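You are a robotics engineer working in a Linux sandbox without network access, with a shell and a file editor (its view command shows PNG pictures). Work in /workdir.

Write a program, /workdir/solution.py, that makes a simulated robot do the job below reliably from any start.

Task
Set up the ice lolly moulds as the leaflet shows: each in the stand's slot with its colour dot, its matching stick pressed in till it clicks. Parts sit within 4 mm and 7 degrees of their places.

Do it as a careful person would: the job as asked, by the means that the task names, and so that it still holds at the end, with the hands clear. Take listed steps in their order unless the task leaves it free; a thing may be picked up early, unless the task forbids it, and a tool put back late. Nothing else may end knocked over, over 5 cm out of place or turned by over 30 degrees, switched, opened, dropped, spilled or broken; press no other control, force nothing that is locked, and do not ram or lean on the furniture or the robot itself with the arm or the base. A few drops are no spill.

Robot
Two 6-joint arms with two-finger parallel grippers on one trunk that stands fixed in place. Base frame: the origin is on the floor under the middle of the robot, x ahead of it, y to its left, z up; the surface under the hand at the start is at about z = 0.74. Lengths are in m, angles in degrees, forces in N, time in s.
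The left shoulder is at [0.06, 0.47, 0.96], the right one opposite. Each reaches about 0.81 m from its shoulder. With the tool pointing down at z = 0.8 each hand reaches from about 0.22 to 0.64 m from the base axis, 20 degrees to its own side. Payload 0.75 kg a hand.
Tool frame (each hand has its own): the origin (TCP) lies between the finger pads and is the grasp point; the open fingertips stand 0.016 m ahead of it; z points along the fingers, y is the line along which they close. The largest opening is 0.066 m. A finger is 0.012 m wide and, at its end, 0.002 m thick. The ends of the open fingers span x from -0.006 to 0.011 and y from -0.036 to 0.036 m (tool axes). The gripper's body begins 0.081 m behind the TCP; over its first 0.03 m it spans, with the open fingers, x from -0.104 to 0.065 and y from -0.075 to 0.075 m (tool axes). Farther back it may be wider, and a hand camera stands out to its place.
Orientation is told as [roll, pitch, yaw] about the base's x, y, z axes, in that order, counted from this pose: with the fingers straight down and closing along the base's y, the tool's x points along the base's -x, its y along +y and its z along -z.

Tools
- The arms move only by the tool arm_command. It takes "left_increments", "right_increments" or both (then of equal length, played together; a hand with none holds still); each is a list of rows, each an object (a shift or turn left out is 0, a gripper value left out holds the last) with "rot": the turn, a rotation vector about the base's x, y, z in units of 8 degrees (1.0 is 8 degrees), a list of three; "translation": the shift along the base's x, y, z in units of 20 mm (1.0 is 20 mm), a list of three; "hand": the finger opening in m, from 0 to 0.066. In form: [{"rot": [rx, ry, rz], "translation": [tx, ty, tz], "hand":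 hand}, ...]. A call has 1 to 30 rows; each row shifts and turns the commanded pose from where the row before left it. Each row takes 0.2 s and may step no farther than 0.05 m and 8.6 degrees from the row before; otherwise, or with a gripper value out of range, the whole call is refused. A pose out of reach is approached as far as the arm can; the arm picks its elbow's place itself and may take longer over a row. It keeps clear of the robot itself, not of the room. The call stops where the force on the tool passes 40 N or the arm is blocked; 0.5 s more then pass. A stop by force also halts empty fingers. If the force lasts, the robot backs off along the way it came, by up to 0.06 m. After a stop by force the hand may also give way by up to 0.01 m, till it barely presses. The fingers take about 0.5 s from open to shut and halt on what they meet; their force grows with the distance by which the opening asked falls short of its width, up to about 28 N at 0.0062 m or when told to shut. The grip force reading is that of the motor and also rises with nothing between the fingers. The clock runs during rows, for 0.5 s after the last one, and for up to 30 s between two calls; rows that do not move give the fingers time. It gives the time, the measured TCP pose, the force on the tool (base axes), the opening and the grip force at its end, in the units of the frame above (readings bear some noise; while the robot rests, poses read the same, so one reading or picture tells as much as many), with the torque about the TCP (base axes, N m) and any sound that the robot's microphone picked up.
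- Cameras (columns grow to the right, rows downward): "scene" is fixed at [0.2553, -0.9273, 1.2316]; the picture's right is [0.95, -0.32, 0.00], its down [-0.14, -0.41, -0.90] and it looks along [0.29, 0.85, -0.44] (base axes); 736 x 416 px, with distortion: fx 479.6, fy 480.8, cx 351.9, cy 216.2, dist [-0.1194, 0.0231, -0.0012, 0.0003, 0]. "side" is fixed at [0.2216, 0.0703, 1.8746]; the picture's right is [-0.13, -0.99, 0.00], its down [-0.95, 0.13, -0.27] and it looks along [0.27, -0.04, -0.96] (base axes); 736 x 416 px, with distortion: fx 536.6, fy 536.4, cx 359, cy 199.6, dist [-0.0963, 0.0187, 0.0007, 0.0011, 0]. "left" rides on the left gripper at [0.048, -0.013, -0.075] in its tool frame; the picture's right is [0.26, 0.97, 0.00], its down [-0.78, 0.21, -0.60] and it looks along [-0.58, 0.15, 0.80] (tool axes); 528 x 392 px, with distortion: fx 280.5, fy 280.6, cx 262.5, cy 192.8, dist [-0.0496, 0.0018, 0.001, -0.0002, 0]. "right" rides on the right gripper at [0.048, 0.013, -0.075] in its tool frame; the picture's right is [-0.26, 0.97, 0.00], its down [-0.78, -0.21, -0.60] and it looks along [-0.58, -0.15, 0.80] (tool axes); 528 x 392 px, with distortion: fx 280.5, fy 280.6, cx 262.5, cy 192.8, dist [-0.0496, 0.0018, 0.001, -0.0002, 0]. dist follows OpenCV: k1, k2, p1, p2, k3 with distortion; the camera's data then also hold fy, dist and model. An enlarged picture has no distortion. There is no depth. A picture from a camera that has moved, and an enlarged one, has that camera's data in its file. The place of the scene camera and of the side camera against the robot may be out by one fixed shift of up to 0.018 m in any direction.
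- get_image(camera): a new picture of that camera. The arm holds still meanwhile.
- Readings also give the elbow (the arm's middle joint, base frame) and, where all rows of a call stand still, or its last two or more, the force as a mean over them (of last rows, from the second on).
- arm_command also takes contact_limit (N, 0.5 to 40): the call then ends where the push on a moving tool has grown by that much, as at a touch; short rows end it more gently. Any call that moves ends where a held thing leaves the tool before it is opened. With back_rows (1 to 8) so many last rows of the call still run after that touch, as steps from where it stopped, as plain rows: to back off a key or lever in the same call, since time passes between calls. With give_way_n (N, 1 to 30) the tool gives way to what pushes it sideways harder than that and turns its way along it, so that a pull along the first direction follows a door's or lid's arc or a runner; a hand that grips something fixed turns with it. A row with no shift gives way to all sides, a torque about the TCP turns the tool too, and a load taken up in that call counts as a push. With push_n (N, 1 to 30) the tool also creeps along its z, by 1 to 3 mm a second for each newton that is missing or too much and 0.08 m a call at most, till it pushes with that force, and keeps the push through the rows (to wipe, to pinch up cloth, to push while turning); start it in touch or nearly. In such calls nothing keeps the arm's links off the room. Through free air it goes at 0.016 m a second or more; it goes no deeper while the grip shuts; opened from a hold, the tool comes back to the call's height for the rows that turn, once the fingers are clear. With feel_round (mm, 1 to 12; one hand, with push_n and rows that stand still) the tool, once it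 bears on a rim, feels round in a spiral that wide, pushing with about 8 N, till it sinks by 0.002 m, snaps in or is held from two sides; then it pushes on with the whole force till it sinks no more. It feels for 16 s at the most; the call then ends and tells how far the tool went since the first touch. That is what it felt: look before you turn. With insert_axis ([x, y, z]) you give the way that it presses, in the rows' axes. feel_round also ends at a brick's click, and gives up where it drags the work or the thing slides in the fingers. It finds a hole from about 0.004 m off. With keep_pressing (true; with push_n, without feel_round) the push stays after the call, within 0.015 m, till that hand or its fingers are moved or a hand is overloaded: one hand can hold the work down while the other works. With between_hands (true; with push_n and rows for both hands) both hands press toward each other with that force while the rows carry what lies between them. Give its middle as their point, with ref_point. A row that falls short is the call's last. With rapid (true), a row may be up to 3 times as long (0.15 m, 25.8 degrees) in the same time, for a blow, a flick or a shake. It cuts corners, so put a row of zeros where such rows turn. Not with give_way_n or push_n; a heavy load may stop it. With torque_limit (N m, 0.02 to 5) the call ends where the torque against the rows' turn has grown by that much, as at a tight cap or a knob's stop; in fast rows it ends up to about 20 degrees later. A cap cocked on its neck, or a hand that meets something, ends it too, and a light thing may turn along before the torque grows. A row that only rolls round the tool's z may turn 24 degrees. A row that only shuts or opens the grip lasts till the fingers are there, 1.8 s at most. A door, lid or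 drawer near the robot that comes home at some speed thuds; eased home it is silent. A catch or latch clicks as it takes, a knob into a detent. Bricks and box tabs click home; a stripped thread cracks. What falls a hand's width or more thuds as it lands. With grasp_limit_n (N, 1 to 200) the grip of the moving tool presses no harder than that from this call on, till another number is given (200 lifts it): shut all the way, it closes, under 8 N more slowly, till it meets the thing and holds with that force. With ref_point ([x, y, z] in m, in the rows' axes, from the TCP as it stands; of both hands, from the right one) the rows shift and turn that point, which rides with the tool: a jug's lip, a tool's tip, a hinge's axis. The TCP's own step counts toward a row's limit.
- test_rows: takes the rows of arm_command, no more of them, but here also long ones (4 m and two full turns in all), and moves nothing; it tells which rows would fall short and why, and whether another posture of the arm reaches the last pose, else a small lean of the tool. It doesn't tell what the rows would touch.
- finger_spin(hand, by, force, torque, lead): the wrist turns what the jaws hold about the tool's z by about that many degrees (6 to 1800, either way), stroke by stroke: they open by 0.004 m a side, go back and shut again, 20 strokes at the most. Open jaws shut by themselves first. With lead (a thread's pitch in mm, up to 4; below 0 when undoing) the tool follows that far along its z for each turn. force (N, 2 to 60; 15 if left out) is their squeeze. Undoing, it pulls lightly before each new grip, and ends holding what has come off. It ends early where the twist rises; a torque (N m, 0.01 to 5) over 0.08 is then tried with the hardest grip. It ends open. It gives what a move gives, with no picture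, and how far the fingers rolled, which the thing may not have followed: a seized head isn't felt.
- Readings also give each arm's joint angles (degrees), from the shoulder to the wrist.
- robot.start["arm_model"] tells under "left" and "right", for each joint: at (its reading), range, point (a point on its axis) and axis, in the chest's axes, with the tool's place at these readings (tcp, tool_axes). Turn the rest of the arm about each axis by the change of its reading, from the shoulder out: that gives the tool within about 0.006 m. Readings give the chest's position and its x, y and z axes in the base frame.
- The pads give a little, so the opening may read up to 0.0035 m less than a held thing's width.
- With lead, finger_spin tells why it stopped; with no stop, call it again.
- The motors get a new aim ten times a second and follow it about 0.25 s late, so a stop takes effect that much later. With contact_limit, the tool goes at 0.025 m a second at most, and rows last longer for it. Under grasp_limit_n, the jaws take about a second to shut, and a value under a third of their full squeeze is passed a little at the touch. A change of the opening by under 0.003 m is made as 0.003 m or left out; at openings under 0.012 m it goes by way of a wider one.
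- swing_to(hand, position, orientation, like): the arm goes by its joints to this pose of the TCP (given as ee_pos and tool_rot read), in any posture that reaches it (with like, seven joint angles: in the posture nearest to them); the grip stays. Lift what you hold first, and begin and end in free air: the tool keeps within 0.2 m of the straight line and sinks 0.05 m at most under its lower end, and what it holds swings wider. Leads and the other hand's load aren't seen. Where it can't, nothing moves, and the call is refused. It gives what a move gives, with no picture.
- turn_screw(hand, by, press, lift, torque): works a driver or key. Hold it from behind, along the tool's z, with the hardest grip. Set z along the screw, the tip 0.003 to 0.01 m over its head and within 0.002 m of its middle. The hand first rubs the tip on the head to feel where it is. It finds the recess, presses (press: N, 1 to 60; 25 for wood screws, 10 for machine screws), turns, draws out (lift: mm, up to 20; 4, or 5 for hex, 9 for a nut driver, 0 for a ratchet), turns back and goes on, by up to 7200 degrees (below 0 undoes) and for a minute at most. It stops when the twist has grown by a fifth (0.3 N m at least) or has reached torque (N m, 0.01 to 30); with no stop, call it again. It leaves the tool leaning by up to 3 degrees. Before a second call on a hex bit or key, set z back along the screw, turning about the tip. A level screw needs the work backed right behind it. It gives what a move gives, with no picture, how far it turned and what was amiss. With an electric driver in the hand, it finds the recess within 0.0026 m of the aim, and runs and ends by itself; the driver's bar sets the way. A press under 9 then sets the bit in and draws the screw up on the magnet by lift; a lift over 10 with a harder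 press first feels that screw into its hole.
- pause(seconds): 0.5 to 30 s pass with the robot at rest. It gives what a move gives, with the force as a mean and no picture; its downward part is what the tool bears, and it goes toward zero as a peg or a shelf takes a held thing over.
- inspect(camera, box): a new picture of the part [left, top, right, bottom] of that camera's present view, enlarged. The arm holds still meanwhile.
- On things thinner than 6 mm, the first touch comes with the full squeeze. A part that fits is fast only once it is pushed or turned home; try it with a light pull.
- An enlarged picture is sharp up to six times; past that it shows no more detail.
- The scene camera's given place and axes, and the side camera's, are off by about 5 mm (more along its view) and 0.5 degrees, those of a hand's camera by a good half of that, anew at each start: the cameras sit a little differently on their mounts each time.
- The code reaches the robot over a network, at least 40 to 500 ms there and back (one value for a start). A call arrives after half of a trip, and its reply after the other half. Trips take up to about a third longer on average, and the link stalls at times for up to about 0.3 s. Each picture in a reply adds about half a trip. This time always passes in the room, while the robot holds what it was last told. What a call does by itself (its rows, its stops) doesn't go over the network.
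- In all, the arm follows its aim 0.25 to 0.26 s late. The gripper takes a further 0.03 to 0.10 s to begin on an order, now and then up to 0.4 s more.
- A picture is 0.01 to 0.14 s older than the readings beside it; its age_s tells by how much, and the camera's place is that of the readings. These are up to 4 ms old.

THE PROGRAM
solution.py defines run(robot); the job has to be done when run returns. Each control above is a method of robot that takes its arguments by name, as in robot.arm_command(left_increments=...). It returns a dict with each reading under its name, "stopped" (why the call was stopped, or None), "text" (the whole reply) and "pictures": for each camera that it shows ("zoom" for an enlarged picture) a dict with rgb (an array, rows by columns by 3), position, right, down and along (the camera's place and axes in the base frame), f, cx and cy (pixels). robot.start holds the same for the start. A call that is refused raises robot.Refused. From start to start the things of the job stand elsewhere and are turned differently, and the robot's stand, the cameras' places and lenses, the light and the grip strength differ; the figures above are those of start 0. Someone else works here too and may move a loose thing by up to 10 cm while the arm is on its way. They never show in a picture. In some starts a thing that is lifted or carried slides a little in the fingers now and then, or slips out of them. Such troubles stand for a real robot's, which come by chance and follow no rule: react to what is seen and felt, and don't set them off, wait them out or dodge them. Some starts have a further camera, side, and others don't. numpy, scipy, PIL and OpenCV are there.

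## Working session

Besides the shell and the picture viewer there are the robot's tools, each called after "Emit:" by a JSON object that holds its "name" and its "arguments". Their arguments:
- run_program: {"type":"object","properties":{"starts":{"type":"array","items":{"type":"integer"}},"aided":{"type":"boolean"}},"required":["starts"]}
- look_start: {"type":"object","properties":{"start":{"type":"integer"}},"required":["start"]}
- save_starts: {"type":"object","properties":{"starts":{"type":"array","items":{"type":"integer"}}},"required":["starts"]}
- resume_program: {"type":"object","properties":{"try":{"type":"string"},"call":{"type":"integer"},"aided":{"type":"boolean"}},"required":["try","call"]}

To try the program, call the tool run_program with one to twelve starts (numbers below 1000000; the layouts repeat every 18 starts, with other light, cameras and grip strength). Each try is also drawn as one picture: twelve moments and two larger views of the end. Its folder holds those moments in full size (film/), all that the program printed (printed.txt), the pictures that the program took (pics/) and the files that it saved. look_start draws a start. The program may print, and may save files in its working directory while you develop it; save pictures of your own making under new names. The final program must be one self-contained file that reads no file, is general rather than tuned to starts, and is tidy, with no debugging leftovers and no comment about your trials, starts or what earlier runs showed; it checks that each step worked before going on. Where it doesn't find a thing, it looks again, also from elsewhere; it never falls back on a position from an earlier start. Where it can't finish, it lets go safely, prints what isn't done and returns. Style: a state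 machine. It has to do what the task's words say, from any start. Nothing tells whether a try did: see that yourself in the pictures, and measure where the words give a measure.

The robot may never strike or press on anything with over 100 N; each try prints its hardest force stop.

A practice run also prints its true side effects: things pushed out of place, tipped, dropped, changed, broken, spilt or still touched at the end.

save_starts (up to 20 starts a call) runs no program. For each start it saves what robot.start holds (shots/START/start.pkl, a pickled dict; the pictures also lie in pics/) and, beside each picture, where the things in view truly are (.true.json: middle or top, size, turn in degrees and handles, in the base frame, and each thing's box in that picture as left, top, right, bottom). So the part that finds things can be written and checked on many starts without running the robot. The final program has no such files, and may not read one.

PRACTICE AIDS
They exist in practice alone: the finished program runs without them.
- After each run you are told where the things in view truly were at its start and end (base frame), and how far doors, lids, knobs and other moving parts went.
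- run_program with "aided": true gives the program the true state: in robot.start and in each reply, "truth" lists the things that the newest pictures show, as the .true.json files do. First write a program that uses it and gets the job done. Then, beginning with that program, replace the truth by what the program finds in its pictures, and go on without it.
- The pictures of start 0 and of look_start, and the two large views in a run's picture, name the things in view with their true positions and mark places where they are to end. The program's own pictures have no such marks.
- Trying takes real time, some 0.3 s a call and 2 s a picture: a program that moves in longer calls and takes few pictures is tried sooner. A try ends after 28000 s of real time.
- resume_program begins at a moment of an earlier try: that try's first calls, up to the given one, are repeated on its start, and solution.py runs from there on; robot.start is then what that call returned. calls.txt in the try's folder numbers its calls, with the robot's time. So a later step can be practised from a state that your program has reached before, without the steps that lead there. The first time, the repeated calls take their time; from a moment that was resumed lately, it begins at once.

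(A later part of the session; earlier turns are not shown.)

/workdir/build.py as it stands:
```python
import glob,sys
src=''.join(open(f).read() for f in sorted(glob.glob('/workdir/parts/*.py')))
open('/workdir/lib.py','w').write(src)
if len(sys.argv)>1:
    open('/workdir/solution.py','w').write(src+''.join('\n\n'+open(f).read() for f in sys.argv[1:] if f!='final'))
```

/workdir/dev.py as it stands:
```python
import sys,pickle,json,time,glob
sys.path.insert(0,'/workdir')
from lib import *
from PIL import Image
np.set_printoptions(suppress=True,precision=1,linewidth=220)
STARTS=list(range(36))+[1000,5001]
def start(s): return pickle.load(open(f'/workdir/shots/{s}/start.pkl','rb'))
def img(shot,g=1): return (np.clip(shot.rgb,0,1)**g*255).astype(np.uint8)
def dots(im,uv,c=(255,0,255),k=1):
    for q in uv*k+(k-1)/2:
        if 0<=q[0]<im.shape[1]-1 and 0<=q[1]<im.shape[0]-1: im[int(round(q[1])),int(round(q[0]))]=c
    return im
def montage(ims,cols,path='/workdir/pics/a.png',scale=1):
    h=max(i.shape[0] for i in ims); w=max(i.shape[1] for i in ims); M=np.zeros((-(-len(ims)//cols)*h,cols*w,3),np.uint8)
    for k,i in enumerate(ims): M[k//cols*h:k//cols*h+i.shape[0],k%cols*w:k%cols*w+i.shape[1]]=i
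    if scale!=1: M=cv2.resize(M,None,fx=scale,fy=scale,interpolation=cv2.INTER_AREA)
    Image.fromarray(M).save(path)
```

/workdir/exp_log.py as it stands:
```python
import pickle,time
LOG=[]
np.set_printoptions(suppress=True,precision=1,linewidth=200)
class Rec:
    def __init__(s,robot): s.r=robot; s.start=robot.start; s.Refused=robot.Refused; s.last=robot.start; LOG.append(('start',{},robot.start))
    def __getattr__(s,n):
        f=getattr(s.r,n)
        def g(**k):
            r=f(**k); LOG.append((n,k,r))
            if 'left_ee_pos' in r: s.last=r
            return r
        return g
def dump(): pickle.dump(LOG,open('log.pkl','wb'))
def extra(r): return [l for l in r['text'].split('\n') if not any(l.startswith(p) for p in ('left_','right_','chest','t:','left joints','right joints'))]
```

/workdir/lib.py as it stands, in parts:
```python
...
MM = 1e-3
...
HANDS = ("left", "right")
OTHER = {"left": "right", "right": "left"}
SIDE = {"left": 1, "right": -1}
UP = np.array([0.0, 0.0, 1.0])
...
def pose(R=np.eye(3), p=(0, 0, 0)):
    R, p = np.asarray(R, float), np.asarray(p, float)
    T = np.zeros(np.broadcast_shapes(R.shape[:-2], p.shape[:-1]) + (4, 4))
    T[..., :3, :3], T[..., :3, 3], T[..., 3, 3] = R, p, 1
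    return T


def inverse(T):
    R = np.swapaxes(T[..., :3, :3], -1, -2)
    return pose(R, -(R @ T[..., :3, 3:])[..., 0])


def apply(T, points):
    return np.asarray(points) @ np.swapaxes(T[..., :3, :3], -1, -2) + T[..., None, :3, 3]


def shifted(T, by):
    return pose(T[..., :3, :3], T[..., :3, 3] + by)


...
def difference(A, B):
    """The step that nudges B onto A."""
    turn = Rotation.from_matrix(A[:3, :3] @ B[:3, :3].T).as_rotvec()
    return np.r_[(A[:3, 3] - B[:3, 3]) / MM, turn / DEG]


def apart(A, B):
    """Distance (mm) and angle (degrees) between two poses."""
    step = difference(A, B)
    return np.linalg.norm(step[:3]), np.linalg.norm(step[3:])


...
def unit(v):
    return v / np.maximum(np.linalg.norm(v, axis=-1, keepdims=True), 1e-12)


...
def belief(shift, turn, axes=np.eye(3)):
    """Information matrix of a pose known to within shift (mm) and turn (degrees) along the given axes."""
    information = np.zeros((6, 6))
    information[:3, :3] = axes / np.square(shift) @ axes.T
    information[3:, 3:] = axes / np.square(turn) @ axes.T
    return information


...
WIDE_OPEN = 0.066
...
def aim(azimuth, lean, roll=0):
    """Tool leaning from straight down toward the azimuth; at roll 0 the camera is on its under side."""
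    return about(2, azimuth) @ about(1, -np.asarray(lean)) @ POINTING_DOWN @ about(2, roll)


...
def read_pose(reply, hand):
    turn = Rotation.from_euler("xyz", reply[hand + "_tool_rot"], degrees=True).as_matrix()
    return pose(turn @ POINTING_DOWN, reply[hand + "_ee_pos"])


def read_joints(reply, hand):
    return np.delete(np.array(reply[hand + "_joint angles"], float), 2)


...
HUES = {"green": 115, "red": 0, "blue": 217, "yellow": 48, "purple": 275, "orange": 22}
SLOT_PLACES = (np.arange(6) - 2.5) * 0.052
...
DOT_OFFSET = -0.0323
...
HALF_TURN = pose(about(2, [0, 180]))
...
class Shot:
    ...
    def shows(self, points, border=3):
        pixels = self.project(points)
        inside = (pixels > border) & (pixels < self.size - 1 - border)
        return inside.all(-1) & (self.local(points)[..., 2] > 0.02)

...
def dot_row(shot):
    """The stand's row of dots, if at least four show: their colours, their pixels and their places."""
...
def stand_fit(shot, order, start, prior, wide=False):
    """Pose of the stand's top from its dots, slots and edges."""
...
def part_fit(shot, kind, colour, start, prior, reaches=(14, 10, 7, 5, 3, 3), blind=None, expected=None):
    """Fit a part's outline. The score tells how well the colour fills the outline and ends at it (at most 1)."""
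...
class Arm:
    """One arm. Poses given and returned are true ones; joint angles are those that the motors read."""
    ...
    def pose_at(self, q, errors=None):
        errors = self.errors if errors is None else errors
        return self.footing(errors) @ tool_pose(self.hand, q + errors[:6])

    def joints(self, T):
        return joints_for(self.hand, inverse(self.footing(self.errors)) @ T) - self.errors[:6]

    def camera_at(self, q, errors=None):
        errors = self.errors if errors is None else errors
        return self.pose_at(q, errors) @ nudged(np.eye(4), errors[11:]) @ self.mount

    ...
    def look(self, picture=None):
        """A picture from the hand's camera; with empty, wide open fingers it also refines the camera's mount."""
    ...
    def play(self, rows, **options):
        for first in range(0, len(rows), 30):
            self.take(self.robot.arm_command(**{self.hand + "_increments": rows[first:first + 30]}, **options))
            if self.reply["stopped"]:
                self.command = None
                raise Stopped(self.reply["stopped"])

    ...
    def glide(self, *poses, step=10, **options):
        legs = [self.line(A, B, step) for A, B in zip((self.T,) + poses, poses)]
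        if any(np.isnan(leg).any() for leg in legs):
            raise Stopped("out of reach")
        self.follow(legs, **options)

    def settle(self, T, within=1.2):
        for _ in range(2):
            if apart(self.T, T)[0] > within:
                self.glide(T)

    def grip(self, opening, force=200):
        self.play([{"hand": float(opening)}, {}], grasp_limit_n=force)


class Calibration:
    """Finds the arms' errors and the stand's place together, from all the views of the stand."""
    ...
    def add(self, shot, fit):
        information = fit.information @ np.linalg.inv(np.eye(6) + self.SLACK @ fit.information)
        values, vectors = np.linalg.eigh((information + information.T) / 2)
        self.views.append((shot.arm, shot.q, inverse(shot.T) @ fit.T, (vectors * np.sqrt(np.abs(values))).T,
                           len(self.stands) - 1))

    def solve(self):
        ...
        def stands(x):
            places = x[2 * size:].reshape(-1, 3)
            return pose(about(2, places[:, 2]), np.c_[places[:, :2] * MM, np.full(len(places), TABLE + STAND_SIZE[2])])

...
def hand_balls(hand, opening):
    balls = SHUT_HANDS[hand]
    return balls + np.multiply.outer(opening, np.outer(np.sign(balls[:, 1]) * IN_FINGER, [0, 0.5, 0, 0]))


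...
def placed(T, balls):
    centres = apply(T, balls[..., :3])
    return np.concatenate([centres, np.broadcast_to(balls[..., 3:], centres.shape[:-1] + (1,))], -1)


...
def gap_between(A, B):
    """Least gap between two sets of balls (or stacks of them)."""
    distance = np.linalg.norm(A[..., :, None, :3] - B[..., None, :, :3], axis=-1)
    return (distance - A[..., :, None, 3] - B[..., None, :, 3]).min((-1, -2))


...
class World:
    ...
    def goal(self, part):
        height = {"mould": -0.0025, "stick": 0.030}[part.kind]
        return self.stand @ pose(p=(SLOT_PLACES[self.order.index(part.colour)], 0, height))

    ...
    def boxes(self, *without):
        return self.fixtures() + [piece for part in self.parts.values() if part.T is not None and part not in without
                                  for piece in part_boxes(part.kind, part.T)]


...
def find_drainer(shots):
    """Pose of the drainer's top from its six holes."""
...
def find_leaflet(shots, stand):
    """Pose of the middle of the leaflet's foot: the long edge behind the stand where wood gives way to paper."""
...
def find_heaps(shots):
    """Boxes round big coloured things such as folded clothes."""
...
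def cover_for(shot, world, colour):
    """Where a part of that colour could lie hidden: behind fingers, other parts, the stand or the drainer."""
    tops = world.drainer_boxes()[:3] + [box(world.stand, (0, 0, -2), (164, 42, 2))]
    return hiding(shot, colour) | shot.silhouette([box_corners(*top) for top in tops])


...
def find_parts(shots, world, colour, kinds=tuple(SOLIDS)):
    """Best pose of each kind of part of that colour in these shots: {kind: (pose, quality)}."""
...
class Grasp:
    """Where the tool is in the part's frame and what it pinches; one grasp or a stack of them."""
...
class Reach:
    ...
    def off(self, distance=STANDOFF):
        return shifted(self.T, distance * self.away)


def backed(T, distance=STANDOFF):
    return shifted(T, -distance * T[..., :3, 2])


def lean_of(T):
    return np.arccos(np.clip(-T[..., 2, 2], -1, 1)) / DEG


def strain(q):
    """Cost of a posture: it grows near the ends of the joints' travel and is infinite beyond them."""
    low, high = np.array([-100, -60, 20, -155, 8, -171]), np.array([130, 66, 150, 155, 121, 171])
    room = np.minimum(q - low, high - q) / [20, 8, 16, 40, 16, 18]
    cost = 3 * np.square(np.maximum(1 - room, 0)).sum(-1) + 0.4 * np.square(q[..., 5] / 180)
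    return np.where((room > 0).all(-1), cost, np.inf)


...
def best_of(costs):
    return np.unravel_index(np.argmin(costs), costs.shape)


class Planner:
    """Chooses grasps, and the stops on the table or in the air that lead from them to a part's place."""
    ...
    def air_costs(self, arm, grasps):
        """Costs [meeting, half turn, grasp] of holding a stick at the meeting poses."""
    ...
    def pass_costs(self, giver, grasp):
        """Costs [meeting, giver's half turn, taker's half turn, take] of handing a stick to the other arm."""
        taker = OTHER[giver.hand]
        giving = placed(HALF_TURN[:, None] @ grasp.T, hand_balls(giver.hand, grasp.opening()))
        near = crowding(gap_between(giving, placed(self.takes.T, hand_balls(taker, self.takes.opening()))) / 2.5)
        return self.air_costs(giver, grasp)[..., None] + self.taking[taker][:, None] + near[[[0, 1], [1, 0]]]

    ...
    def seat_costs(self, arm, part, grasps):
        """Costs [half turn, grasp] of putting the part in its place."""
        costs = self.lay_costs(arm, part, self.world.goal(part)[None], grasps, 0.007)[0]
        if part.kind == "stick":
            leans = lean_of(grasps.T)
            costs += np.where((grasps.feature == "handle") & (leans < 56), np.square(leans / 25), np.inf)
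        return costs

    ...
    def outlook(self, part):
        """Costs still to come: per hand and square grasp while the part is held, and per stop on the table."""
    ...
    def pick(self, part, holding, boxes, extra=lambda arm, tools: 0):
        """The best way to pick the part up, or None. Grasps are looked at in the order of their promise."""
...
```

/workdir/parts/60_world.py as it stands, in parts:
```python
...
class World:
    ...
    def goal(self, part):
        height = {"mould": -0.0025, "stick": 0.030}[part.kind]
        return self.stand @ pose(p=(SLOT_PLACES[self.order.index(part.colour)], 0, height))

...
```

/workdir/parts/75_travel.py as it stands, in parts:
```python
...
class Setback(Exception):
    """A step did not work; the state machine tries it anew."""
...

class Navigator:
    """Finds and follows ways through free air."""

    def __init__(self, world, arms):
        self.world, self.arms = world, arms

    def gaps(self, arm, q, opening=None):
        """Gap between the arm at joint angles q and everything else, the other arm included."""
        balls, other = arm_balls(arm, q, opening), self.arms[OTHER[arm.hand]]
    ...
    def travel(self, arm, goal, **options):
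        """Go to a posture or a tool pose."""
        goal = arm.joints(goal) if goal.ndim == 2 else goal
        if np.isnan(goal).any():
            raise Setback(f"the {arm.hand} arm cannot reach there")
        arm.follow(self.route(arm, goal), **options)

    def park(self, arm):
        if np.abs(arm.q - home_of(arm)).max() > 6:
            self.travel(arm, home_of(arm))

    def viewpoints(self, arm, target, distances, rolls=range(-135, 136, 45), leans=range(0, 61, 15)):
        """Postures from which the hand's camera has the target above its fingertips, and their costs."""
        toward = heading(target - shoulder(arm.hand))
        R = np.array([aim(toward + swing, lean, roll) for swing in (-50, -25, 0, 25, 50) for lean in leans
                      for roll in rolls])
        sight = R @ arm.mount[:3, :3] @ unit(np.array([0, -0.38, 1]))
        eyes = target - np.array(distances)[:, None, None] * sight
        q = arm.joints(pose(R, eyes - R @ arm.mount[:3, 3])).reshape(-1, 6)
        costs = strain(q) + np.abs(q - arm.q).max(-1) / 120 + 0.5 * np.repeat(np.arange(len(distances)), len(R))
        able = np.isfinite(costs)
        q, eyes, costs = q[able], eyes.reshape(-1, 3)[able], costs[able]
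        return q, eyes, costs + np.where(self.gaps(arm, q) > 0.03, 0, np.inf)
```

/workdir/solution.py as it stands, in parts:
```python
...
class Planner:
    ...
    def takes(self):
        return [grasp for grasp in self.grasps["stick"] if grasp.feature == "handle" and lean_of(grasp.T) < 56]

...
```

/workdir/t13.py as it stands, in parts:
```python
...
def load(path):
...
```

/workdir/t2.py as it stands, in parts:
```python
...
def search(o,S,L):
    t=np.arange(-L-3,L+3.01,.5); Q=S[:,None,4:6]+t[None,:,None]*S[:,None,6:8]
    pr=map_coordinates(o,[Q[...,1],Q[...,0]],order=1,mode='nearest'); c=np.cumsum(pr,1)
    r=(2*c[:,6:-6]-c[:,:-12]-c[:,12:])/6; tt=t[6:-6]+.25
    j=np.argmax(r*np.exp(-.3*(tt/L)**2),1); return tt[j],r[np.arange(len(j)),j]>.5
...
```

```bash
cd /workdir; cat > parts/80_scout.py <<'EOF'


# ---------------------------------------------------------------- looking about

# Tool poses of the left arm (x, y, azimuth, lean, roll) from which its camera covers its half of the table.
SWEEP = ((0.32, 0.35, -45, 45, -135), (0.56, 0.45, 0, 30, -135), (0.62, 0.35, 0, 30, -135),
         (0.56, 0.25, -20, 45, -135), (0.52, 0.08, -45, 45, -135), (0.38, 0.15, -45, 30, -135),
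         (0.32, 0.05, -45, 30, -135))
# Views of the stand by the left arm: place along it, azimuth, lean, roll and distance.
STAND_VIEWS = ((0.04, -10, 30, -90, 0.27), (0.06, -15, 25, 0, 0.25), (0.06, -30, 30, 30, 0.28))
SLOT_MIDDLES = np.c_[SLOT_PLACES, np.zeros((6, 2))]


class Scout:
    """Keeps the picture of the world true, with the hands' cameras."""

    def __init__(self, world, arms, navigator):
        self.world, self.arms, self.navigator = world, arms, navigator
        self.calibration = None

    def view(self, arm, goal):
        self.navigator.travel(arm, goal, opening=None if arm.held else WIDE_OPEN)
        return arm.look()

    def sweep(self, arm):
        side = SIDE[arm.hand]
        return [self.view(arm, pose(aim(azimuth * side, lean, roll * side), (x, y * side, 1.1)))
                for x, y, azimuth, lean, roll in SWEEP]

    def stand_views(self, arm, middle):
        side, shots = SIDE[arm.hand], []
        for along, azimuth, lean, roll, distance in STAND_VIEWS:
            R = aim(azimuth * side, lean, roll * side)
            eye = middle + [0, along * side, 0] - distance * sight_line(arm, R)
            T = pose(R, np.maximum(eye - R @ arm.mount[:3, 3], [-1, -1, 0.91]))
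            if np.isfinite(strain(arm.joints(T))):
                shots.append(self.view(arm, T))
        return shots

    def survey(self):
        """Look over the whole table, find the stand and calibrate the arms on it. Gives the pictures."""
        shots = []
        for arm in self.arms.values():
            self.navigator.park(self.arms[OTHER[arm.hand]])
            shots += self.sweep(arm)
            places = [place for shot in shots for _, place in dot_row(shot)]
            if places:
                shots += self.stand_views(arm, np.mean(places, 0) * [1, 1, 1] - [DOT_OFFSET, 0, 0])
        found = next(filter(None, map(stand_in, shots[::-1])), None)
        if found is None:
            raise Setback("the stand is not to be seen")
        self.world.order, stand = found
        self.calibration = Calibration(self.arms.values(), stand)
        for prior, wide in ((belief([25] * 3, [3] * 3), True), (belief([4] * 3, [1] * 3), False)):
            self.calibration.views = []
            self.calibrate(shots, prior, wide)
        return shots

    def calibrate(self, shots, prior=belief([4] * 3, [1] * 3), wide=False):
        """Add the shots that show the stand to the calibration. Tells how many did."""
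        stand, count = self.calibration.stands[-1], 0
        for shot in shots:
            if shot.shows(apply(stand, SLOT_MIDDLES)).sum() >= 2:
                fit = stand_fit(shot, self.world.order, stand, prior, wide)
                if fit.support >= 70:
                    self.calibration.add(shot, fit)
                    count += 1
        self.calibration.solve()
        self.world.stand = self.calibration.stands[-1]
        for shot in shots:
            shot.T = shot.arm.camera_at(shot.q)
        return count

    def take_stock(self, shots):
        world = self.world
        world.drainer, world.heaps = find_drainer(shots), find_heaps(shots)
        world.leaflet = find_leaflet(shots, world.stand)
        for colour in HUES:
            for kind, (T, _) in find_parts(shots, world, colour).items():
                world.parts[kind, colour].T = T

    def sighted(self, shot, part, prior=belief((6, 6, 3), (4, 4, 8))):
        """Correct the pose of a lying part from one picture, if it is about where it was thought to be."""
        fit = part_fit(shot, part.kind, part.colour, part.T, prior, blind=cover_for(shot, self.world, part.colour))
        print("   sighted", part, difference(fit.T, part.T), round(fit.score, 2), fit.support, fit.area)
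        if fit.score < 0.7 or fit.support < 15:
            return False
        part.T = fit.T
        return True

    def sighted_in_hand(self, shot, arm, prior):
        """Correct the pose of a part in the fingers; the prior is given in the tool's axes."""
        part, T = arm.held, arm.T @ arm.in_hand
        fit = part_fit(shot, part.kind, part.colour, T, belief(*prior, arm.T[:3, :3]), (20, 14, 10, 7, 5, 3))
        print("   in hand", part, difference(inverse(arm.T) @ fit.T, arm.in_hand), round(fit.score, 2), fit.support, fit.area)
        if fit.score < 0.7 or fit.support < 15:
            return False
        arm.in_hand = inverse(arm.T) @ fit.T
        return True
EOF
python - <<'EOF'
p='/workdir/parts/75_travel.py'; s=open(p).read()
s=s.replace('''class Navigator:''','''def sight_line(arm, R):
    """The direction in which the hand's camera sees past its fingertips when the tool is turned by R."""
    return R @ arm.mount[:3, :3] @ unit(np.array([0, -0.4, 1]))


class Navigator:''')
s=s.replace('''        sight = R @ arm.mount[:3, :3] @ unit(np.array([0, -0.38, 1]))
        eyes = target - np.array(distances)[:, None, None] * sight
''','''        eyes = target - np.array(distances)[:, None, None] * sight_line(arm, R)
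''')
open(p,'w').write(s)
EOF
cat > exp8.py <<'EOF'
def tr(R,name):
    for n,k,r in LOG[::-1]:
        for t in r.get('truth',[]):
            if t['name']==name: return np.array(t['centre'])*1e3,t['tilt'],t['yaw']
def rep(tag,arm):
    r=arm.reply; print('  ',tag,'F',r[arm.hand+'_contact_force'],'open',r[arm.hand+'_opening'],r[arm.hand+'_finger_force'],[l for l in extra(r) if l.strip()][:3],flush=True)
def do_pick(part,P,nav,scout,world,force):
    holding,stops,lying=P.outlook(part)
    for k in range(3):
        r=P.pick(part,holding,world.boxes(part),lambda arm,tools: 0)
        arm=r.arm
        if k and np.less(apart(arm.T,r.off()),(25,20)).all(): break
        nav.park(nav.arms[OTHER[arm.hand]]); nav.travel(arm,r.off(),opening=r.opening)
        scout.sighted(arm.look(),part)
    print('pick',part,arm.hand,r.grasp.feature,round(r.cost,1),(part.T[:3,3]*1e3),tr(0,f'{part.colour} lolly {part.kind}'))
    arm.glide(r.off(.035),r.T,opening=r.opening); print('   err',difference(arm.T,r.T)); arm.settle(r.T); print('   err',difference(arm.T,r.T))
    arm.grip(0,force); rep('grip',arm)
    arm.held=part; arm.in_hand=inverse(arm.T)@part.T; arm.feature=r.grasp.feature
    arm.glide(shifted(arm.T,.05*UP)); rep('lift',arm)
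    scout.sighted_in_hand(arm.look(),arm,((4,3,4),(5,8,5)))
    print('   ',(arm.T@arm.in_hand)[:3,3]*1e3,tr(0,f'{part.colour} lolly {part.kind}'))
    return arm
def held_grasp(arm): return Grasp(inverse(arm.in_hand)[None],np.array([arm.feature]),np.array([arm.opening+.002]),np.zeros(1))
def do_hover(arm,P,nav,scout,world):
    part=arm.held; g=held_grasp(arm); c=P.seat_costs(arm,part,g); turn=c[:,0].argmin(); print('seat cost',c.ravel())
    tool=lambda: world.goal(part)@HALF_TURN[turn]@inverse(arm.in_hand)
    nav.travel(arm,shifted(tool(),.095*UP-np.array([.03,0,0])))
    sh=arm.look(); before=tool(); n=scout.calibrate([sh]); scout.sighted_in_hand(sh,arm,((3,1,3),(2,5,2))); print('   stand views',n,difference(tool(),before))
    return tool()
def run(robot):
    R=Rec(robot); arms={h:Arm(R,h) for h in HANDS}; world=World(); nav=Navigator(world,arms); scout=Scout(world,arms,nav)
    try:
        shots=scout.survey(); scout.take_stock(shots); P=Planner(world,arms); print('stand',world.stand[:3,3]*1e3,tr(0,'lolly stand'))
        for c in ('red','blue'):
            part=world.parts['mould',c]; arm=do_pick(part,P,nav,scout,world,14)
            T=do_hover(arm,P,nav,scout,world)
            arm.glide(shifted(T,.052*UP)); arm.settle(shifted(T,.052*UP)); arm.look()
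            arm.glide(shifted(T,.002*UP),contact_limit=10); rep('down',arm); print('   err',difference(arm.T,T))
            arm.grip(arm.opening+.012); part.T=world.goal(part); part.seated=True; arm.held=None
            arm.glide(backed(arm.T,.05)); scout.sighted(arm.look(),part); print('   seated',part.T[:3,3]*1e3,tr(0,f'{c} lolly mould'))
        part=world.parts['stick','red']; arm=do_pick(part,P,nav,scout,world,20)
        taker=arms[OTHER[arm.hand]]; g=held_grasp(arm)
        c=P.pass_costs(arm,g)+P.seat_costs(taker,part,P.takes).min(0); m,a,b,k=best_of(c); print('pass',c.min(),P.meetings[m][:3,3],lean_of(P.takes.T[k]))
        nav.park(taker); nav.travel(arm,P.meetings[m]@HALF_TURN[a]@g.T[0])
        take=lambda: arm.T@arm.in_hand@HALF_TURN[a^b]@P.takes.T[k]
        nav.travel(taker,backed(take(),.08),opening=.03); rep('taker far',taker); print('   err',difference(taker.T,backed(take(),.08)))
        scout.sighted_in_hand(taker.look(),arm,((5,5,5),(6,6,6)))
        taker.glide(backed(take(),.035)); scout.sighted_in_hand(taker.look(),arm,((3,3,3),(3,3,3)))
        taker.glide(take(),opening=.024); taker.settle(take()); rep('taker in',taker); print('   err',difference(taker.T,take()))
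        taker.grip(0); rep('taker grip',taker); arm.take(taker.reply); taker.held=part; taker.in_hand=inverse(taker.T)@arm.T@arm.in_hand; taker.feature='handle'
        arm.grip(.026); arm.held=None; arm.glide(backed(arm.T,.06)); taker.take(arm.reply); rep('giver off',taker)
        scout.sighted_in_hand(arm.look(),taker,((3,3,3),(3,5,3))); scout.sighted_in_hand(taker.look(),taker,((3,1,3),(2,4,2)))
        nav.park(arm); arm=taker
        T=do_hover(arm,P,nav,scout,world)
        arm.glide(shifted(T,.06*UP)); arm.glide(shifted(T,.014*UP)); arm.settle(shifted(T,.014*UP)); arm.look(); print('   ',(arm.T@arm.in_hand)[:3,3]*1e3,tr(0,'red lolly stick'),'calls',len(LOG))
        for k in range(16):
            arm.play([{'translation':[0,0,-.15]},{},{}]); rep(f'press {k} {difference(arm.T,T)}',arm)
            if 'click' in arm.reply['text'].lower(): break
        arm.look(); print(tr(0,'red lolly stick'),tr(0,'red lolly mould'))
        arm.glide(T); arm.grip(.022); arm.held=None; arm.glide(backed(arm.T,.05)); arm.look(); print(tr(0,'red lolly stick'),tr(0,'red lolly mould'))
    finally: dump()
EOF
python build.py exp_log.py exp8.py
```

```text
(no output)
```

Emit:
{"name": "run_program", "arguments": {"starts": [0], "aided": true}}

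```text
start 0: the program crashed; ended at 152 s after 76 calls; force stops 0; side effects: lolly mould blue is still touched; picture: runs/014_start0/film.png
truly, at the start (base frame, m): lolly stand middle [0.493, -0.052, 0.762], turned -91.0 degrees; red lolly mould middle [0.463, 0.357, 0.785], turned -90.0 degrees; orange lolly mould middle [0.474, 0.241, 0.785], turned -135.0 degrees; yellow lolly mould middle [0.549, 0.421, 0.777], turned -172.0 degrees; green lolly mould middle [0.701, 0.262, 0.754], turned 180.0 degrees; blue lolly mould middle [0.29, 0.108, 0.777], turned 174.0 degrees; purple lolly mould middle [0.565, 0.305, 0.785], turned 1.0 degrees; red lolly stick middle [0.398, -0.21, 0.76], turned -54.0 degrees; orange lolly stick middle [0.679, -0.333, 0.759], turned 162.0 degrees; yellow lolly stick middle [0.44, -0.354, 0.768], turned 1.0 degrees; green lolly stick middle [0.681, -0.425, 0.759], turned -148.0 degrees; blue lolly stick middle [0.398, -0.445, 0.759], turned 22.0 degrees; purple lolly stick middle [0.58, -0.202, 0.76], turned 37.0 degrees; square white board middle [0.545, 0.25, 0.744], turned -90.0 degrees; grey drainer middle [0.539, -0.353, 0.771], turned -91.0 degrees
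truly, at the end (base frame, m): lolly stand middle [0.493, -0.052, 0.762], turned -91.0 degrees; red lolly mould middle [0.495, 0.026, 0.784], turned -91.0 degrees; orange lolly mould middle [0.474, 0.241, 0.785], turned -135.0 degrees; yellow lolly mould middle [0.549, 0.421, 0.777], turned -172.0 degrees; green lolly mould middle [0.701, 0.262, 0.754], turned 180.0 degrees; blue lolly mould middle [0.494, -0.026, 0.822], turned -91.0 degrees; purple lolly mould middle [0.565, 0.305, 0.785], turned 1.0 degrees; red lolly stick middle [0.398, -0.21, 0.76], turned -54.0 degrees; orange lolly stick middle [0.679, -0.333, 0.759], turned 162.0 degrees; yellow lolly stick middle [0.44, -0.354, 0.768], turned 1.0 degrees; green lolly stick middle [0.681, -0.425, 0.759], turned -148.0 degrees; blue lolly stick middle [0.398, -0.445, 0.759], turned 22.0 degrees; purple lolly stick middle [0.58, -0.202, 0.76], turned 37.0 degrees; square white board middle [0.545, 0.25, 0.744], turned -90.0 degrees; lolly leaflet middle [0.791, -0.057, 0.873], turned -86.0 degrees; grey drainer middle [0.539, -0.353, 0.771], turned -91.0 degrees
truly, parts that move: white cake box right lid wing turns from 90 (shut) to 0 (open) degrees: 0 at the start, 0 to 0 on the way, 0 at the end; white cake box right back ear turns from 90 (shut) to 0 (open) degrees: 0 at the start, 0 to 0 on the way, 0 at the end; white cake box right side turns from 90 (shut) to 0 (open) degrees: -0 at the start, -0 to -0 on the way, -0 at the end; white cake box right front ear turns from 90 (shut) to 0 (open) degrees: -0 at the start, -0 to -0 on the way, -0 at the end
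stand [493.9 -51.7 784. ] (array([493., -52., 762.]), 0, -91.0)
   sighted red mould [ 0.3 -0.3  3.8 -0.3  0.6  1.2] 0.97 152 8919
pick red mould left top 0.3 [461.1 358.9 785.7] (array([463., 357., 785.]), 0, -90.0)
   err [ 1.1  0.9  1.3 -0.1 -0.2  0.2]
   err [-0.1  0.7  0.1  0.1  0.2 -0. ]
   grip F [1.6, -0.3, 0.3] open 0.0288 12.3 []
   lift F [0.4, -1.0, -4.4] open 0.0288 12.1 []
   in hand red mould [-0.2  0.3 -0.7  1.2 -0.5 -0.3] 0.96 156 16610
    [462.  357.8 837.3] (array([464., 356., 837.]), 1, -90.0)
seat cost [inf 0.2]
   in hand red mould [-0.3  0.1  0.1 -0.3  0.1  0.3] 0.96 155 16473
   stand views 1 [-0.5  0.3 -0.  -0.4 -0.1  0.2]
   down F [1.3, -1.5, 7.1] open 0.0288 12.1 []
   err [ 0.2  0.8  3.3  0.3 -0.1 -0.1]
   sighted red mould [-2.   1.1  4.7  0.2  3.8  0.2] 0.97 42 8141
   seated [492.4  27.5 786.2] (array([495.,  26., 784.]), 0, -91.0)
   sighted blue mould [-0.4  0.   3.3 -0.1  1.  -0.4] 0.94 129 7202
pick blue mould left top 1.1 [287.8 107.5 776.6] (array([290., 108., 777.]), 0, 174.0)
   err [-1.   1.2 -0.5  0.4  0.   0.2]
   err [-0.2  0.1  0.7 -0.  -0.  -0.3]
   grip F [-2.3, 3.3, 3.6] open 0.0451 11.8 []
   lift F [0.4, -0.3, -4.4] open 0.0451 11.9 []
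   in hand blue mould [-2.2  0.2 -1.6 -1.8 -3.6 -0.9] 0.95 130 13014
    [291.2 108.3 827.2] (array([291., 107., 828.]), 0, 174.0)
seat cost [inf 0.6]
   in hand blue mould [-0.3 -0.3 -0.5  0.2 -0.7  0.1] 0.96 112 12158
   stand views 1 [-0.1  0.1 -0.4 -0.7  0.2 -0. ]
Traceback (most recent call last):
  File "solution.py", line 1486, in run
    arm.glide(shifted(T,.002*UP),contact_limit=10); rep('down',arm); print('   err',difference(arm.T,T))
    ~~~~~~~~~^^^^^^^^^^^^^^^^^^^^^^^^^^^^^^^^^^^^^
  File "solution.py", line 638, in glide
    self.follow(legs, **options)
    ~~~~~~~~~~~^^^^^^^^^^^^^^^^^
  File "solution.py", line 626, in follow
    self.play(rows + [{}], **options)
    ~~~~~~~~~^^^^^^^^^^^^^^^^^^^^^^^^
  File "solution.py", line 612, in play
    raise Stopped(self.reply["stopped"])
<run_path>.Stopped: stopped in row 3 (left hand): the force on the tool changed by as much as was asked; the commanded pose now lies on the row's line, as far along as the tool got
```

```bash
cd /workdir; sed -i 's/height = {"mould": -0.0025, "stick": 0.030}/height = {"mould": 0, "stick": 0.0325}/' parts/60_world.py; sed -i "s/contact_limit=10/contact_limit=22/; s/for c in ('red','blue')/for c in ('red',)/" exp8.py; python build.py exp_log.py exp8.py
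```

```text
(no output)
```

Emit:
{"name": "run_program", "arguments": {"starts": [0], "aided": true}}

```text
start 0: the program ran to its end; ended at 212 s after 107 calls; force stops 0; side effects: none; picture: runs/015_start0/film.png
truly, at the start (base frame, m): lolly stand middle [0.493, -0.052, 0.762], turned -91.0 degrees; red lolly mould middle [0.463, 0.357, 0.785], turned -90.0 degrees; orange lolly mould middle [0.474, 0.241, 0.785], turned -135.0 degrees; yellow lolly mould middle [0.549, 0.421, 0.777], turned -172.0 degrees; green lolly mould middle [0.701, 0.262, 0.754], turned 180.0 degrees; blue lolly mould middle [0.29, 0.108, 0.777], turned 174.0 degrees; purple lolly mould middle [0.565, 0.305, 0.785], turned 1.0 degrees; red lolly stick middle [0.398, -0.21, 0.76], turned -54.0 degrees; orange lolly stick middle [0.679, -0.333, 0.759], turned 162.0 degrees; yellow lolly stick middle [0.44, -0.354, 0.768], turned 1.0 degrees; green lolly stick middle [0.681, -0.425, 0.759], turned -148.0 degrees; blue lolly stick middle [0.398, -0.445, 0.759], turned 22.0 degrees; purple lolly stick middle [0.58, -0.202, 0.76], turned 37.0 degrees; square white board middle [0.545, 0.25, 0.744], turned -90.0 degrees; grey drainer middle [0.539, -0.353, 0.771], turned -91.0 degrees
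truly, at the end (base frame, m): lolly stand middle [0.493, -0.052, 0.762], turned -91.0 degrees; red lolly mould middle [0.495, 0.026, 0.784], turned -91.0 degrees; orange lolly mould middle [0.474, 0.241, 0.785], turned -135.0 degrees; yellow lolly mould middle [0.549, 0.421, 0.777], turned -172.0 degrees; green lolly mould middle [0.701, 0.262, 0.754], turned 180.0 degrees; blue lolly mould middle [0.289, 0.108, 0.777], turned 171.0 degrees; purple lolly mould middle [0.565, 0.305, 0.785], turned 1.0 degrees; red lolly stick middle [0.415, 0.077, 0.76], turned 60.0 degrees; orange lolly stick middle [0.679, -0.333, 0.759], turned 162.0 degrees; yellow lolly stick middle [0.44, -0.354, 0.768], turned 1.0 degrees; green lolly stick middle [0.681, -0.425, 0.759], turned -148.0 degrees; blue lolly stick middle [0.398, -0.445, 0.759], turned 22.0 degrees; purple lolly stick middle [0.58, -0.202, 0.76], turned 37.0 degrees; square white board middle [0.545, 0.25, 0.744], turned -90.0 degrees; grey drainer middle [0.539, -0.353, 0.771], turned -91.0 degrees; lolly leaflet middle [0.791, -0.057, 0.873], turned -86.0 degrees
truly, parts that move: white cake box right lid wing turns from 90 (shut) to 0 (open) degrees: 0 at the start, 0 to 0 on the way, 0 at the end; white cake box right back ear turns from 90 (shut) to 0 (open) degrees: 0 at the start, 0 to 0 on the way, 0 at the end; white cake box right side turns from 90 (shut) to 0 (open) degrees: -0 at the start, -0 to -0 on the way, -0 at the end; white cake box right front ear turns from 90 (shut) to 0 (open) degrees: -0 at the start, -0 to -0 on the way, -0 at the end
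ay([ 397., -210.,  810.]), 109, -54.0)
pass 1.6258562690677774 [0.3 0.1 0.9] 19.999999999999993
   taker far F [0.7, -0.9, 2.0] open 0.0302 0.1 ["left hand out of reach, approached as far as the arm can: row 23 (row 23: the arm would meet the robot's body; short by 0.02 m and 5.0 degrees)"]
   err [12.9  8.9  5.  -1.6  1.7  4.2]
   in hand red stick [ 1.5 -1.4  0.  -0.5 -2.4  0.6] 0.94 77 4373
   in hand red stick [-0.   0.5  0.   0.3 -0.4  0.6] 0.92 63 4844
   taker in F [-1.4, 2.7, 2.4] open 0.0244 0.1 []
   err [-11.4  25.5  26.2  -3.2   4.2  11. ]
   taker grip F [-1.1, 4.9, 2.4] open 0.0 20.0 []
   giver off F [0.8, 2.6, 2.1] open 0.0 20.4 []
   in hand red stick [ 0.  0. -0.  0.  0.  0.] 0.0 0 5507
   in hand red stick [ 1.8 -0.2  1.   0.1 -1.  -0.1] -0.03 3 1657
seat cost [0.9 inf]
   in hand red stick [ 0.  0. -0. -0. -0.  0.] -0.04 0 1844
   stand views 1 [ 0.  -0.3  0.  -0.   0.   0. ]
    [483.5  44.9 856.5] (array([415.,  77., 760.]), 109, 60.0) calls 87
   press 0 [ -8.4  26.3  41.7 -11.5   2.3   3.7] F [-2.1, 3.1, 2.2] open 0.0 20.0 []
   press 1 [ -7.5  25.4  41.3 -11.8   2.1   3.6] F [0.1, -0.5, 3.5] open 0.0 20.1 []
   press 2 [ -7.6  25.3  37.7 -11.7   2.1   3.7] F [0.7, -0.2, 2.7] open 0.0 20.4 []
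   press 3 [ -7.6  25.3  34.4 -11.8   2.1   3.7] F [1.6, -0.7, 2.9] open 0.0 20.2 []
   press 4 [ -7.3  25.1  31.4 -11.7   2.1   3.8] F [0.3, 0.2, 3.6] open 0.0 20.0 []
   press 5 [ -7.3  25.3  28.8 -11.7   2.1   3.8] F [1.1, -1.4, 2.5] open 0.0 19.8 []
   press 6 [ -7.4  25.3  25.6 -11.8   2.    3.8] F [0.0, -0.3, 2.4] open 0.0 20.0 []
   press 7 [ -7.5  25.4  22.8 -11.8   2.    3.7] F [0.6, -0.4, 3.4] open 0.0 19.8 []
   press 8 [ -7.2  24.8  19.6 -11.7   2.    3.9] F [0.3, -0.2, 2.9] open 0.0 19.6 []
   press 9 [ -6.9  24.6  16.4 -11.7   2.    3.9] F [0.3, -0.8, 2.6] open 0.0 20.3 []
   press 10 [ -7.1  24.8  13.8 -11.7   2.    3.9] F [1.5, -0.3, 3.6] open 0.0 19.7 []
   press 11 [ -7.3  25.2  10.9 -11.8   2.    3.9] F [1.3, -0.6, 2.6] open 0.0 20.3 []
   press 12 [ -7.6  25.2   8.7 -11.7   2.    3.9] F [0.8, -1.3, 4.1] open 0.0 19.6 []
   press 13 [ -7.2  25.1   4.7 -11.7   2.    3.9] F [0.8, -0.5, 3.7] open 0.0 19.9 []
   press 14 [ -7.1  24.9   2.  -11.7   2.    3.9] F [0.6, -0.6, 2.8] open 0.0 19.9 []
   press 15 [ -6.7  24.9  -0.4 -11.8   2.    3.9] F [0.8, -0.3, 3.2] open 0.0 20.3 []
(array([415.,  77., 760.]), 109, 60.0) (array([495.,  26., 784.]), 0, -91.0)
(array([415.,  77., 760.]), 109, 60.0) (array([495.,  26., 784.]), 0, -91.0)
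```

```bash
cd /workdir; head -c 1500 runs/015_start0/printed.txt | tail -c 700; cat > t18.py <<'EOF'
from dev import *
log=pickle.load(open('runs/015_start0/log.pkl','rb'))
for i,(n,k,r) in enumerate(log):
    if 'out of reach' in r['text'] or 'robot' in r['text']:
        print(i,n,list(k),[l for l in r['text'].split('\n') if 'reach' in l]); print([x for x in r if not x.startswith(('left','right'))])
        for h in HANDS: print(h,read_joints(r,h),r[h+'_ee_pos'],read_pose(r,h)[:3,2]*100,read_pose(r,h)[:3,0]*100)
        print(inverse(read_pose(r,'right'))@read_pose(r,'left')*100)
EOF
python t18.py; ls runs/015_start0/film runs/015_start0/pics | tail -40 | grep png | tr '\n' ' '
```

```text
42 7952
   seated [491.9  27.4 786. ] (array([495.,  26., 784.]), 0, -91.0)
   sighted red stick [-0.9  0.3  0.8 -0.1  1.5  0.5] 0.98 142 7707
pick red stick right blade 1.8 [ 398.5 -210.   759.4] (array([ 398., -210.,  760.]), 109, -54.0)
   err [-0.2 -1.5 -1.1 -0.1  0.2  0.1]
   err [-0.6 -0.5 -0.6 -0.1 -0.  -0.2]
   grip F [5.8, 5.6, -0.9] open 0.0101 16.1 []
   lift F [0.2, -0.8, -4.8] open 0.0101 16.5 []
   in hand red stick [-0.9  1.8 -0.   0.3  0.5  0.3] 0.93 149 15213
    [ 397.9 -210.3  809.8] (array([ 397., -210.,  810.]), 109, -54.0)
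pass 1.6258562690677774 [0.3 0.1 0.9] 19.999999999999993
   taker far F [0.7, -0.9, 2.0] open 0.0302 0.1 ["left hand out of reach, approached as far 67 arm_command ['left_increments'] ["left hand out of reach, approached as far as the arm can: row 23 (row 23: the arm would meet the robot's body; short by 0.02 m and 5.0 degrees)"]
['stopped', 'text', 't', 'chest position', 'chest axes', 'truth', 'pictures']
left [ 97.6  24.3 121.  -82.9  72.3  -4.9] [0.1988, 0.0843, 0.8993] [ 92.7 -20.2 -31.6] [37.5 45.6 80.7]
right [45.  55.1 60.1 72.4 70.1 -6.3] [0.35, 0.073, 0.8752] [-50.1  76.7 -40.2] [-86.5 -45.4  21.1]
[[-36.1  51.5 -77.7  13.1]
 [ 91.8   5.1 -39.3   3. ]
 [-16.2 -85.6 -49.1   7.5]
 [  0.    0.    0.  100. ]]
69 arm_command ['left_increments'] ["left hand out of reach, approached as far as the arm can: row 2 (row 2: the arm would meet the robot's body; short by 0.007 m and 1.0 degrees)"]
['stopped', 'text', 't', 'chest position', 'chest axes', 'truth', 'pictures']
left [ 94.1  24.3 121.5 -84.2  70.6  -3.8] [0.2206, 0.0896, 0.8951] [ 92.8 -17.6 -32.9] [37.3 47.8 79.5]
right [45.  55.1 60.1 72.4 70.1 -6.3] [0.3499, 0.073, 0.8749] [-50.1  76.7 -40.2] [-86.5 -45.4  21.1]
[[-37.2  48.4 -79.2  10.9]
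 [ 91.8   6.2 -39.3   2.8]
 [-14.1 -87.3 -46.7   6.9]
 [  0.    0.    0.  100. ]]
71 arm_command ['left_increments'] ["left hand out of reach, approached as far as the arm can: row 6 (row 6: the arm would meet the robot's body; short by 0.008 m and 1.0 degrees)"]
['stopped', 'text', 't', 'chest position', 'chest axes', 'truth', 'pictures']
left [ 89.4  25.1 120.  -86.7  68.1  -3.8] [0.2488, 0.0852, 0.893] [ 92.8 -16.  -33.7] [37.1 49.8 78.4]
right [45.  55.1 60.1 72.4 70.1 -6.3] [0.3498, 0.0731, 0.8745] [-50.1  76.6 -40.2] [-86.5 -45.4  21.3]
[[-38.   46.2 -80.1   8.6]
 [ 91.7   7.6 -39.1   2.4]
 [-12.  -88.4 -45.2   5.2]
 [  0.    0.    0.  100. ]]
72 arm_command ['left_increments'] ["left hand out of reach, approached as far as the arm can: row 4 (row 4: the arm would meet the robot's body; short by 0.003 m and 1.0 degrees)"]
['stopped', 'text', 't', 'chest position', 'chest axes', 'truth', 'pictures']
left [ 89.5  24.3 120.7 -85.7  68.2  -4. ] [0.2482, 0.0908, 0.8943] [ 92.7 -14.7 -34.4] [37.  50.  78.3]
right [45.  55.1 60.1 72.4 70.1 -6.3] [0.3498, 0.073, 0.8742] [-50.1  76.6 -40.2] [-86.5 -45.4  21.3]
[[-38.1  44.9 -80.9   8.4]
 [ 91.7   7.3 -39.2   2.8]
 [-11.7 -89.1 -43.9   5.6]
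 [  0.    0.    0.  100. ]]
039_right.png 041_right.png 044_right.png 046_right.png 049_right.png 053_left.png 060_left.png 062_left.png 065_left.png 070_left.png 074_right.png 081_right.png 085_left.png 087_left.png 096_right.png 097_left.png 101_left.png 107_left.png 126_left.png 130_left.png 
```

View /workdir/runs/015_start0/film.png

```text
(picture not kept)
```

```bash
cd /workdir; cat > exp9.py <<'EOF'
def row(A,B):
    s=difference(B,A); return {"translation":(s[:3]/20).tolist(),"rot":(s[3:]/8).tolist()}
def probe(R,arm,Ts,tag):
    Ts=[arm.command]+Ts
    r=R.test_rows(**{arm.hand+'_increments':[row(a,b) for a,b in zip(Ts,Ts[1:])]})
    print(tag,r['text'][:230].replace('\n',' '))
def run(robot):
    R=Rec(robot); arms={h:Arm(R,h) for h in HANDS}; world=World(); nav=Navigator(world,arms); L=arms['left']
    nav.park(arms['right']); nav.park(L); print([k for k in robot.start if not k.startswith(('left','right'))])
    for z in (.80,1.0):
        for x in (0.0,0.1,.2):
            probe(R,L,[pose(aim(-90,10),(.25,.2,z))]+[pose(aim(-90,10),(x,y,z)) for y in np.arange(.2,-.08,-.01)],f'down x{x} z{z}')
    for x in (.2,.25,.3,.35):
        Rm=np.array([[.375,-.019,.927],[.456,-.867,-.202],[.807,.498,-.316]]); u,_,vt=np.linalg.svd(Rm); Rm=u@vt
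        probe(R,L,[pose(Rm,(.3,.2,.9))]+[pose(Rm,(x,y,.9)) for y in np.arange(.2,-.08,-.01)],f'side x{x}')
EOF
python build.py exp_log.py exp9.py
```

```text
(no output)
```

Emit:
{"name": "run_program", "arguments": {"starts": [0]}}

```text
start 0: the program ran to its end; ended at 9 s after 14 calls; force stops 0; side effects: none; picture: runs/016_start0/film.png
truly, at the start (base frame, m): lolly stand middle [0.493, -0.052, 0.762], turned -91.0 degrees; red lolly mould middle [0.463, 0.357, 0.785], turned -90.0 degrees; orange lolly mould middle [0.474, 0.241, 0.785], turned -135.0 degrees; yellow lolly mould middle [0.549, 0.421, 0.777], turned -172.0 degrees; green lolly mould middle [0.701, 0.262, 0.754], turned 180.0 degrees; blue lolly mould middle [0.29, 0.108, 0.777], turned 174.0 degrees; purple lolly mould middle [0.565, 0.305, 0.785], turned 1.0 degrees; red lolly stick middle [0.398, -0.21, 0.76], turned -54.0 degrees; orange lolly stick middle [0.679, -0.333, 0.759], turned 162.0 degrees; yellow lolly stick middle [0.44, -0.354, 0.768], turned 1.0 degrees; green lolly stick middle [0.681, -0.425, 0.759], turned -148.0 degrees; blue lolly stick middle [0.398, -0.445, 0.759], turned 22.0 degrees; purple lolly stick middle [0.58, -0.202, 0.76], turned 37.0 degrees; square white board middle [0.545, 0.25, 0.744], turned -90.0 degrees; grey drainer middle [0.539, -0.353, 0.771], turned -91.0 degrees
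truly, at the end (base frame, m): lolly stand middle [0.493, -0.052, 0.762], turned -91.0 degrees; red lolly mould middle [0.463, 0.357, 0.785], turned -90.0 degrees; orange lolly mould middle [0.474, 0.241, 0.785], turned -135.0 degrees; yellow lolly mould middle [0.549, 0.421, 0.777], turned -172.0 degrees; green lolly mould middle [0.701, 0.262, 0.754], turned 180.0 degrees; blue lolly mould middle [0.29, 0.108, 0.777], turned 174.0 degrees; purple lolly mould middle [0.565, 0.305, 0.785], turned 1.0 degrees; red lolly stick middle [0.398, -0.21, 0.76], turned -54.0 degrees; orange lolly stick middle [0.679, -0.333, 0.759], turned 162.0 degrees; yellow lolly stick middle [0.44, -0.354, 0.768], turned 1.0 degrees; green lolly stick middle [0.681, -0.425, 0.759], turned -148.0 degrees; blue lolly stick middle [0.398, -0.445, 0.759], turned 22.0 degrees; purple lolly stick middle [0.58, -0.202, 0.76], turned 37.0 degrees; grey drainer middle [0.539, -0.353, 0.771], turned -91.0 degrees; white cake box right side middle [0.368, 0.599, 0.741], turned to -0.0 degrees (shut 90.0, open 0.0); white cake box right front ear middle [0.261, 0.599, 0.741], turned to -0.0 degrees (shut 90.0, open 0.0)
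truly, parts that move: white cake box right side turns from 90 (shut) to 0 (open) degrees: -0 at the start, -0 to -0 on the way, -0 at the end; white cake box right front ear turns from 90 (shut) to 0 (open) degrees: -0 at the start, -0 to -0 on the way, -0 at the end
['stopped', 'text', 't', 'chest position', 'chest axes', 'pictures', 'arm_model']
down x0.0 z0.8 left hand would fall short: row 2, 3, 4, 5, 6, 7, 8, 9, 10, 11, 12, 13, 14, 15, 16, 17, 18, 19, 20, 21, 22, 23, 24, 25, 26, 27, 28, 29, 30 (row 2: the arm would meet the robot's body; short by 0.236 m and 0.0 degrees; no clear pos
down x0.1 z0.8 left hand would fall short: row 2, 3, 4, 5, 6, 7, 8, 9, 10, 11, 12, 13, 14, 15, 16, 17, 18, 19, 20, 21, 22, 23, 24, 25, 26, 27, 28, 29, 30 (row 2: the arm would meet the robot's body; short by 0.136 m and 0.0 degrees; no clear pos
down x0.2 z0.8 left hand would fall short: row 2, 3, 4, 5, 6, 7, 8, 9, 10, 11, 12, 13, 14, 15, 16, 17, 18, 19, 20, 21, 22, 23, 24, 25, 26, 27, 28, 29, 30 (row 2: the arm would meet the robot's body; short by 0.036 m and 0.0 degrees; no clear pos
down x0.0 z1.0 every row is in reach
down x0.1 z1.0 every row is in reach
down x0.2 z1.0 every row is in reach
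side x0.2 every row is in reach
side x0.25 every row is in reach
side x0.3 every row is in reach
side x0.35 every row is in reach
```

```bash
cd /workdir; cat > exp9.py <<'EOF'
import re
def row(A,B):
    s=difference(B,A); return {"translation":(s[:3]/20).tolist(),"rot":(s[3:]/8).tolist()}
def probe(R,arm,Ts):
    Ts=[arm.command]+Ts
    r=R.test_rows(**{arm.hand+'_increments':[row(a,b) for a,b in zip(Ts,Ts[1:])]})
    m=re.search(r'\(row (\d+): ([^;]*); short by ([\d.]+)',r['text'])
    return (int(m.group(1))-1,m.group(2)[-24:],float(m.group(3))) if m else None
def run(robot):
    R=Rec(robot); arms={h:Arm(R,h) for h in HANDS}; world=World(); nav=Navigator(world,arms); L=arms['left']; Rt=arms['right']
    nav.park(Rt); nav.park(L)
    for x,y in ((0,.1),(.1,0),(.1,.2),(.17,.1),(.2,.1),(.22,.1),(.24,.1),(.2,.3)):
        zs=np.arange(.9,.755,-.005); p=probe(R,L,[pose(aim(-90,0),(x,y+.05,1))]+[pose(aim(-90,0),(x,y,z)) for z in zs]); print(x,y,p and (round(zs[p[0]-1],3),p[1:]))
    P=Planner(world,arms); rng=np.random.default_rng(0); blades=P.square['stick'][P.square['stick'].feature=='blade']
    for n in range(5):
        g=blades[[rng.choice(np.flatnonzero((blades.width>.008)&(abs(lean_of(blades.T)-110)<35)))]]
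        give=P.air_costs(Rt,g)[...,None]; c=give+P.taking['left'][:,None]
        m,a,b,k=best_of(P.pass_costs(Rt,g)+np.where(P.meetings[:,2,3]>.9,0,9)[:,None,None,None]); M=P.meetings[m]
        nav.travel(Rt,M@HALF_TURN[a]@g.T[0],opening=.01); M=Rt.T@inverse(HALF_TURN[a]@g.T[0]); out=[]
        for b,k in np.argwhere(np.isfinite(c[m,a]))[::2]:
            T=M@HALF_TURN[b]@P.takes.T[k]; ds=np.arange(.09,-.045,-.005); q=L.joints(backed(T,.09))
            p=probe(R,L,[L.pose_at(f*q+(1-f)*L.q) for f in (.5,)]+[backed(T,d) for d in ds])
            gap=lambda d: gap_between(placed(backed(T,d),hand_balls('left',L.opening)),placed(Rt.T,hand_balls('right',.01)))/MM
            out.append(f"{gap(0):.0f}:"+(f"d{ds[p[0]-1]/MM:.0f} g{gap(ds[p[0]-1]):.0f} {p[1][-4:]}" if p else 'free'))
        print('giver lean',lean_of(g.T).round(),out)
EOF
python build.py exp_log.py exp9.py
```

```text
(no output)
```

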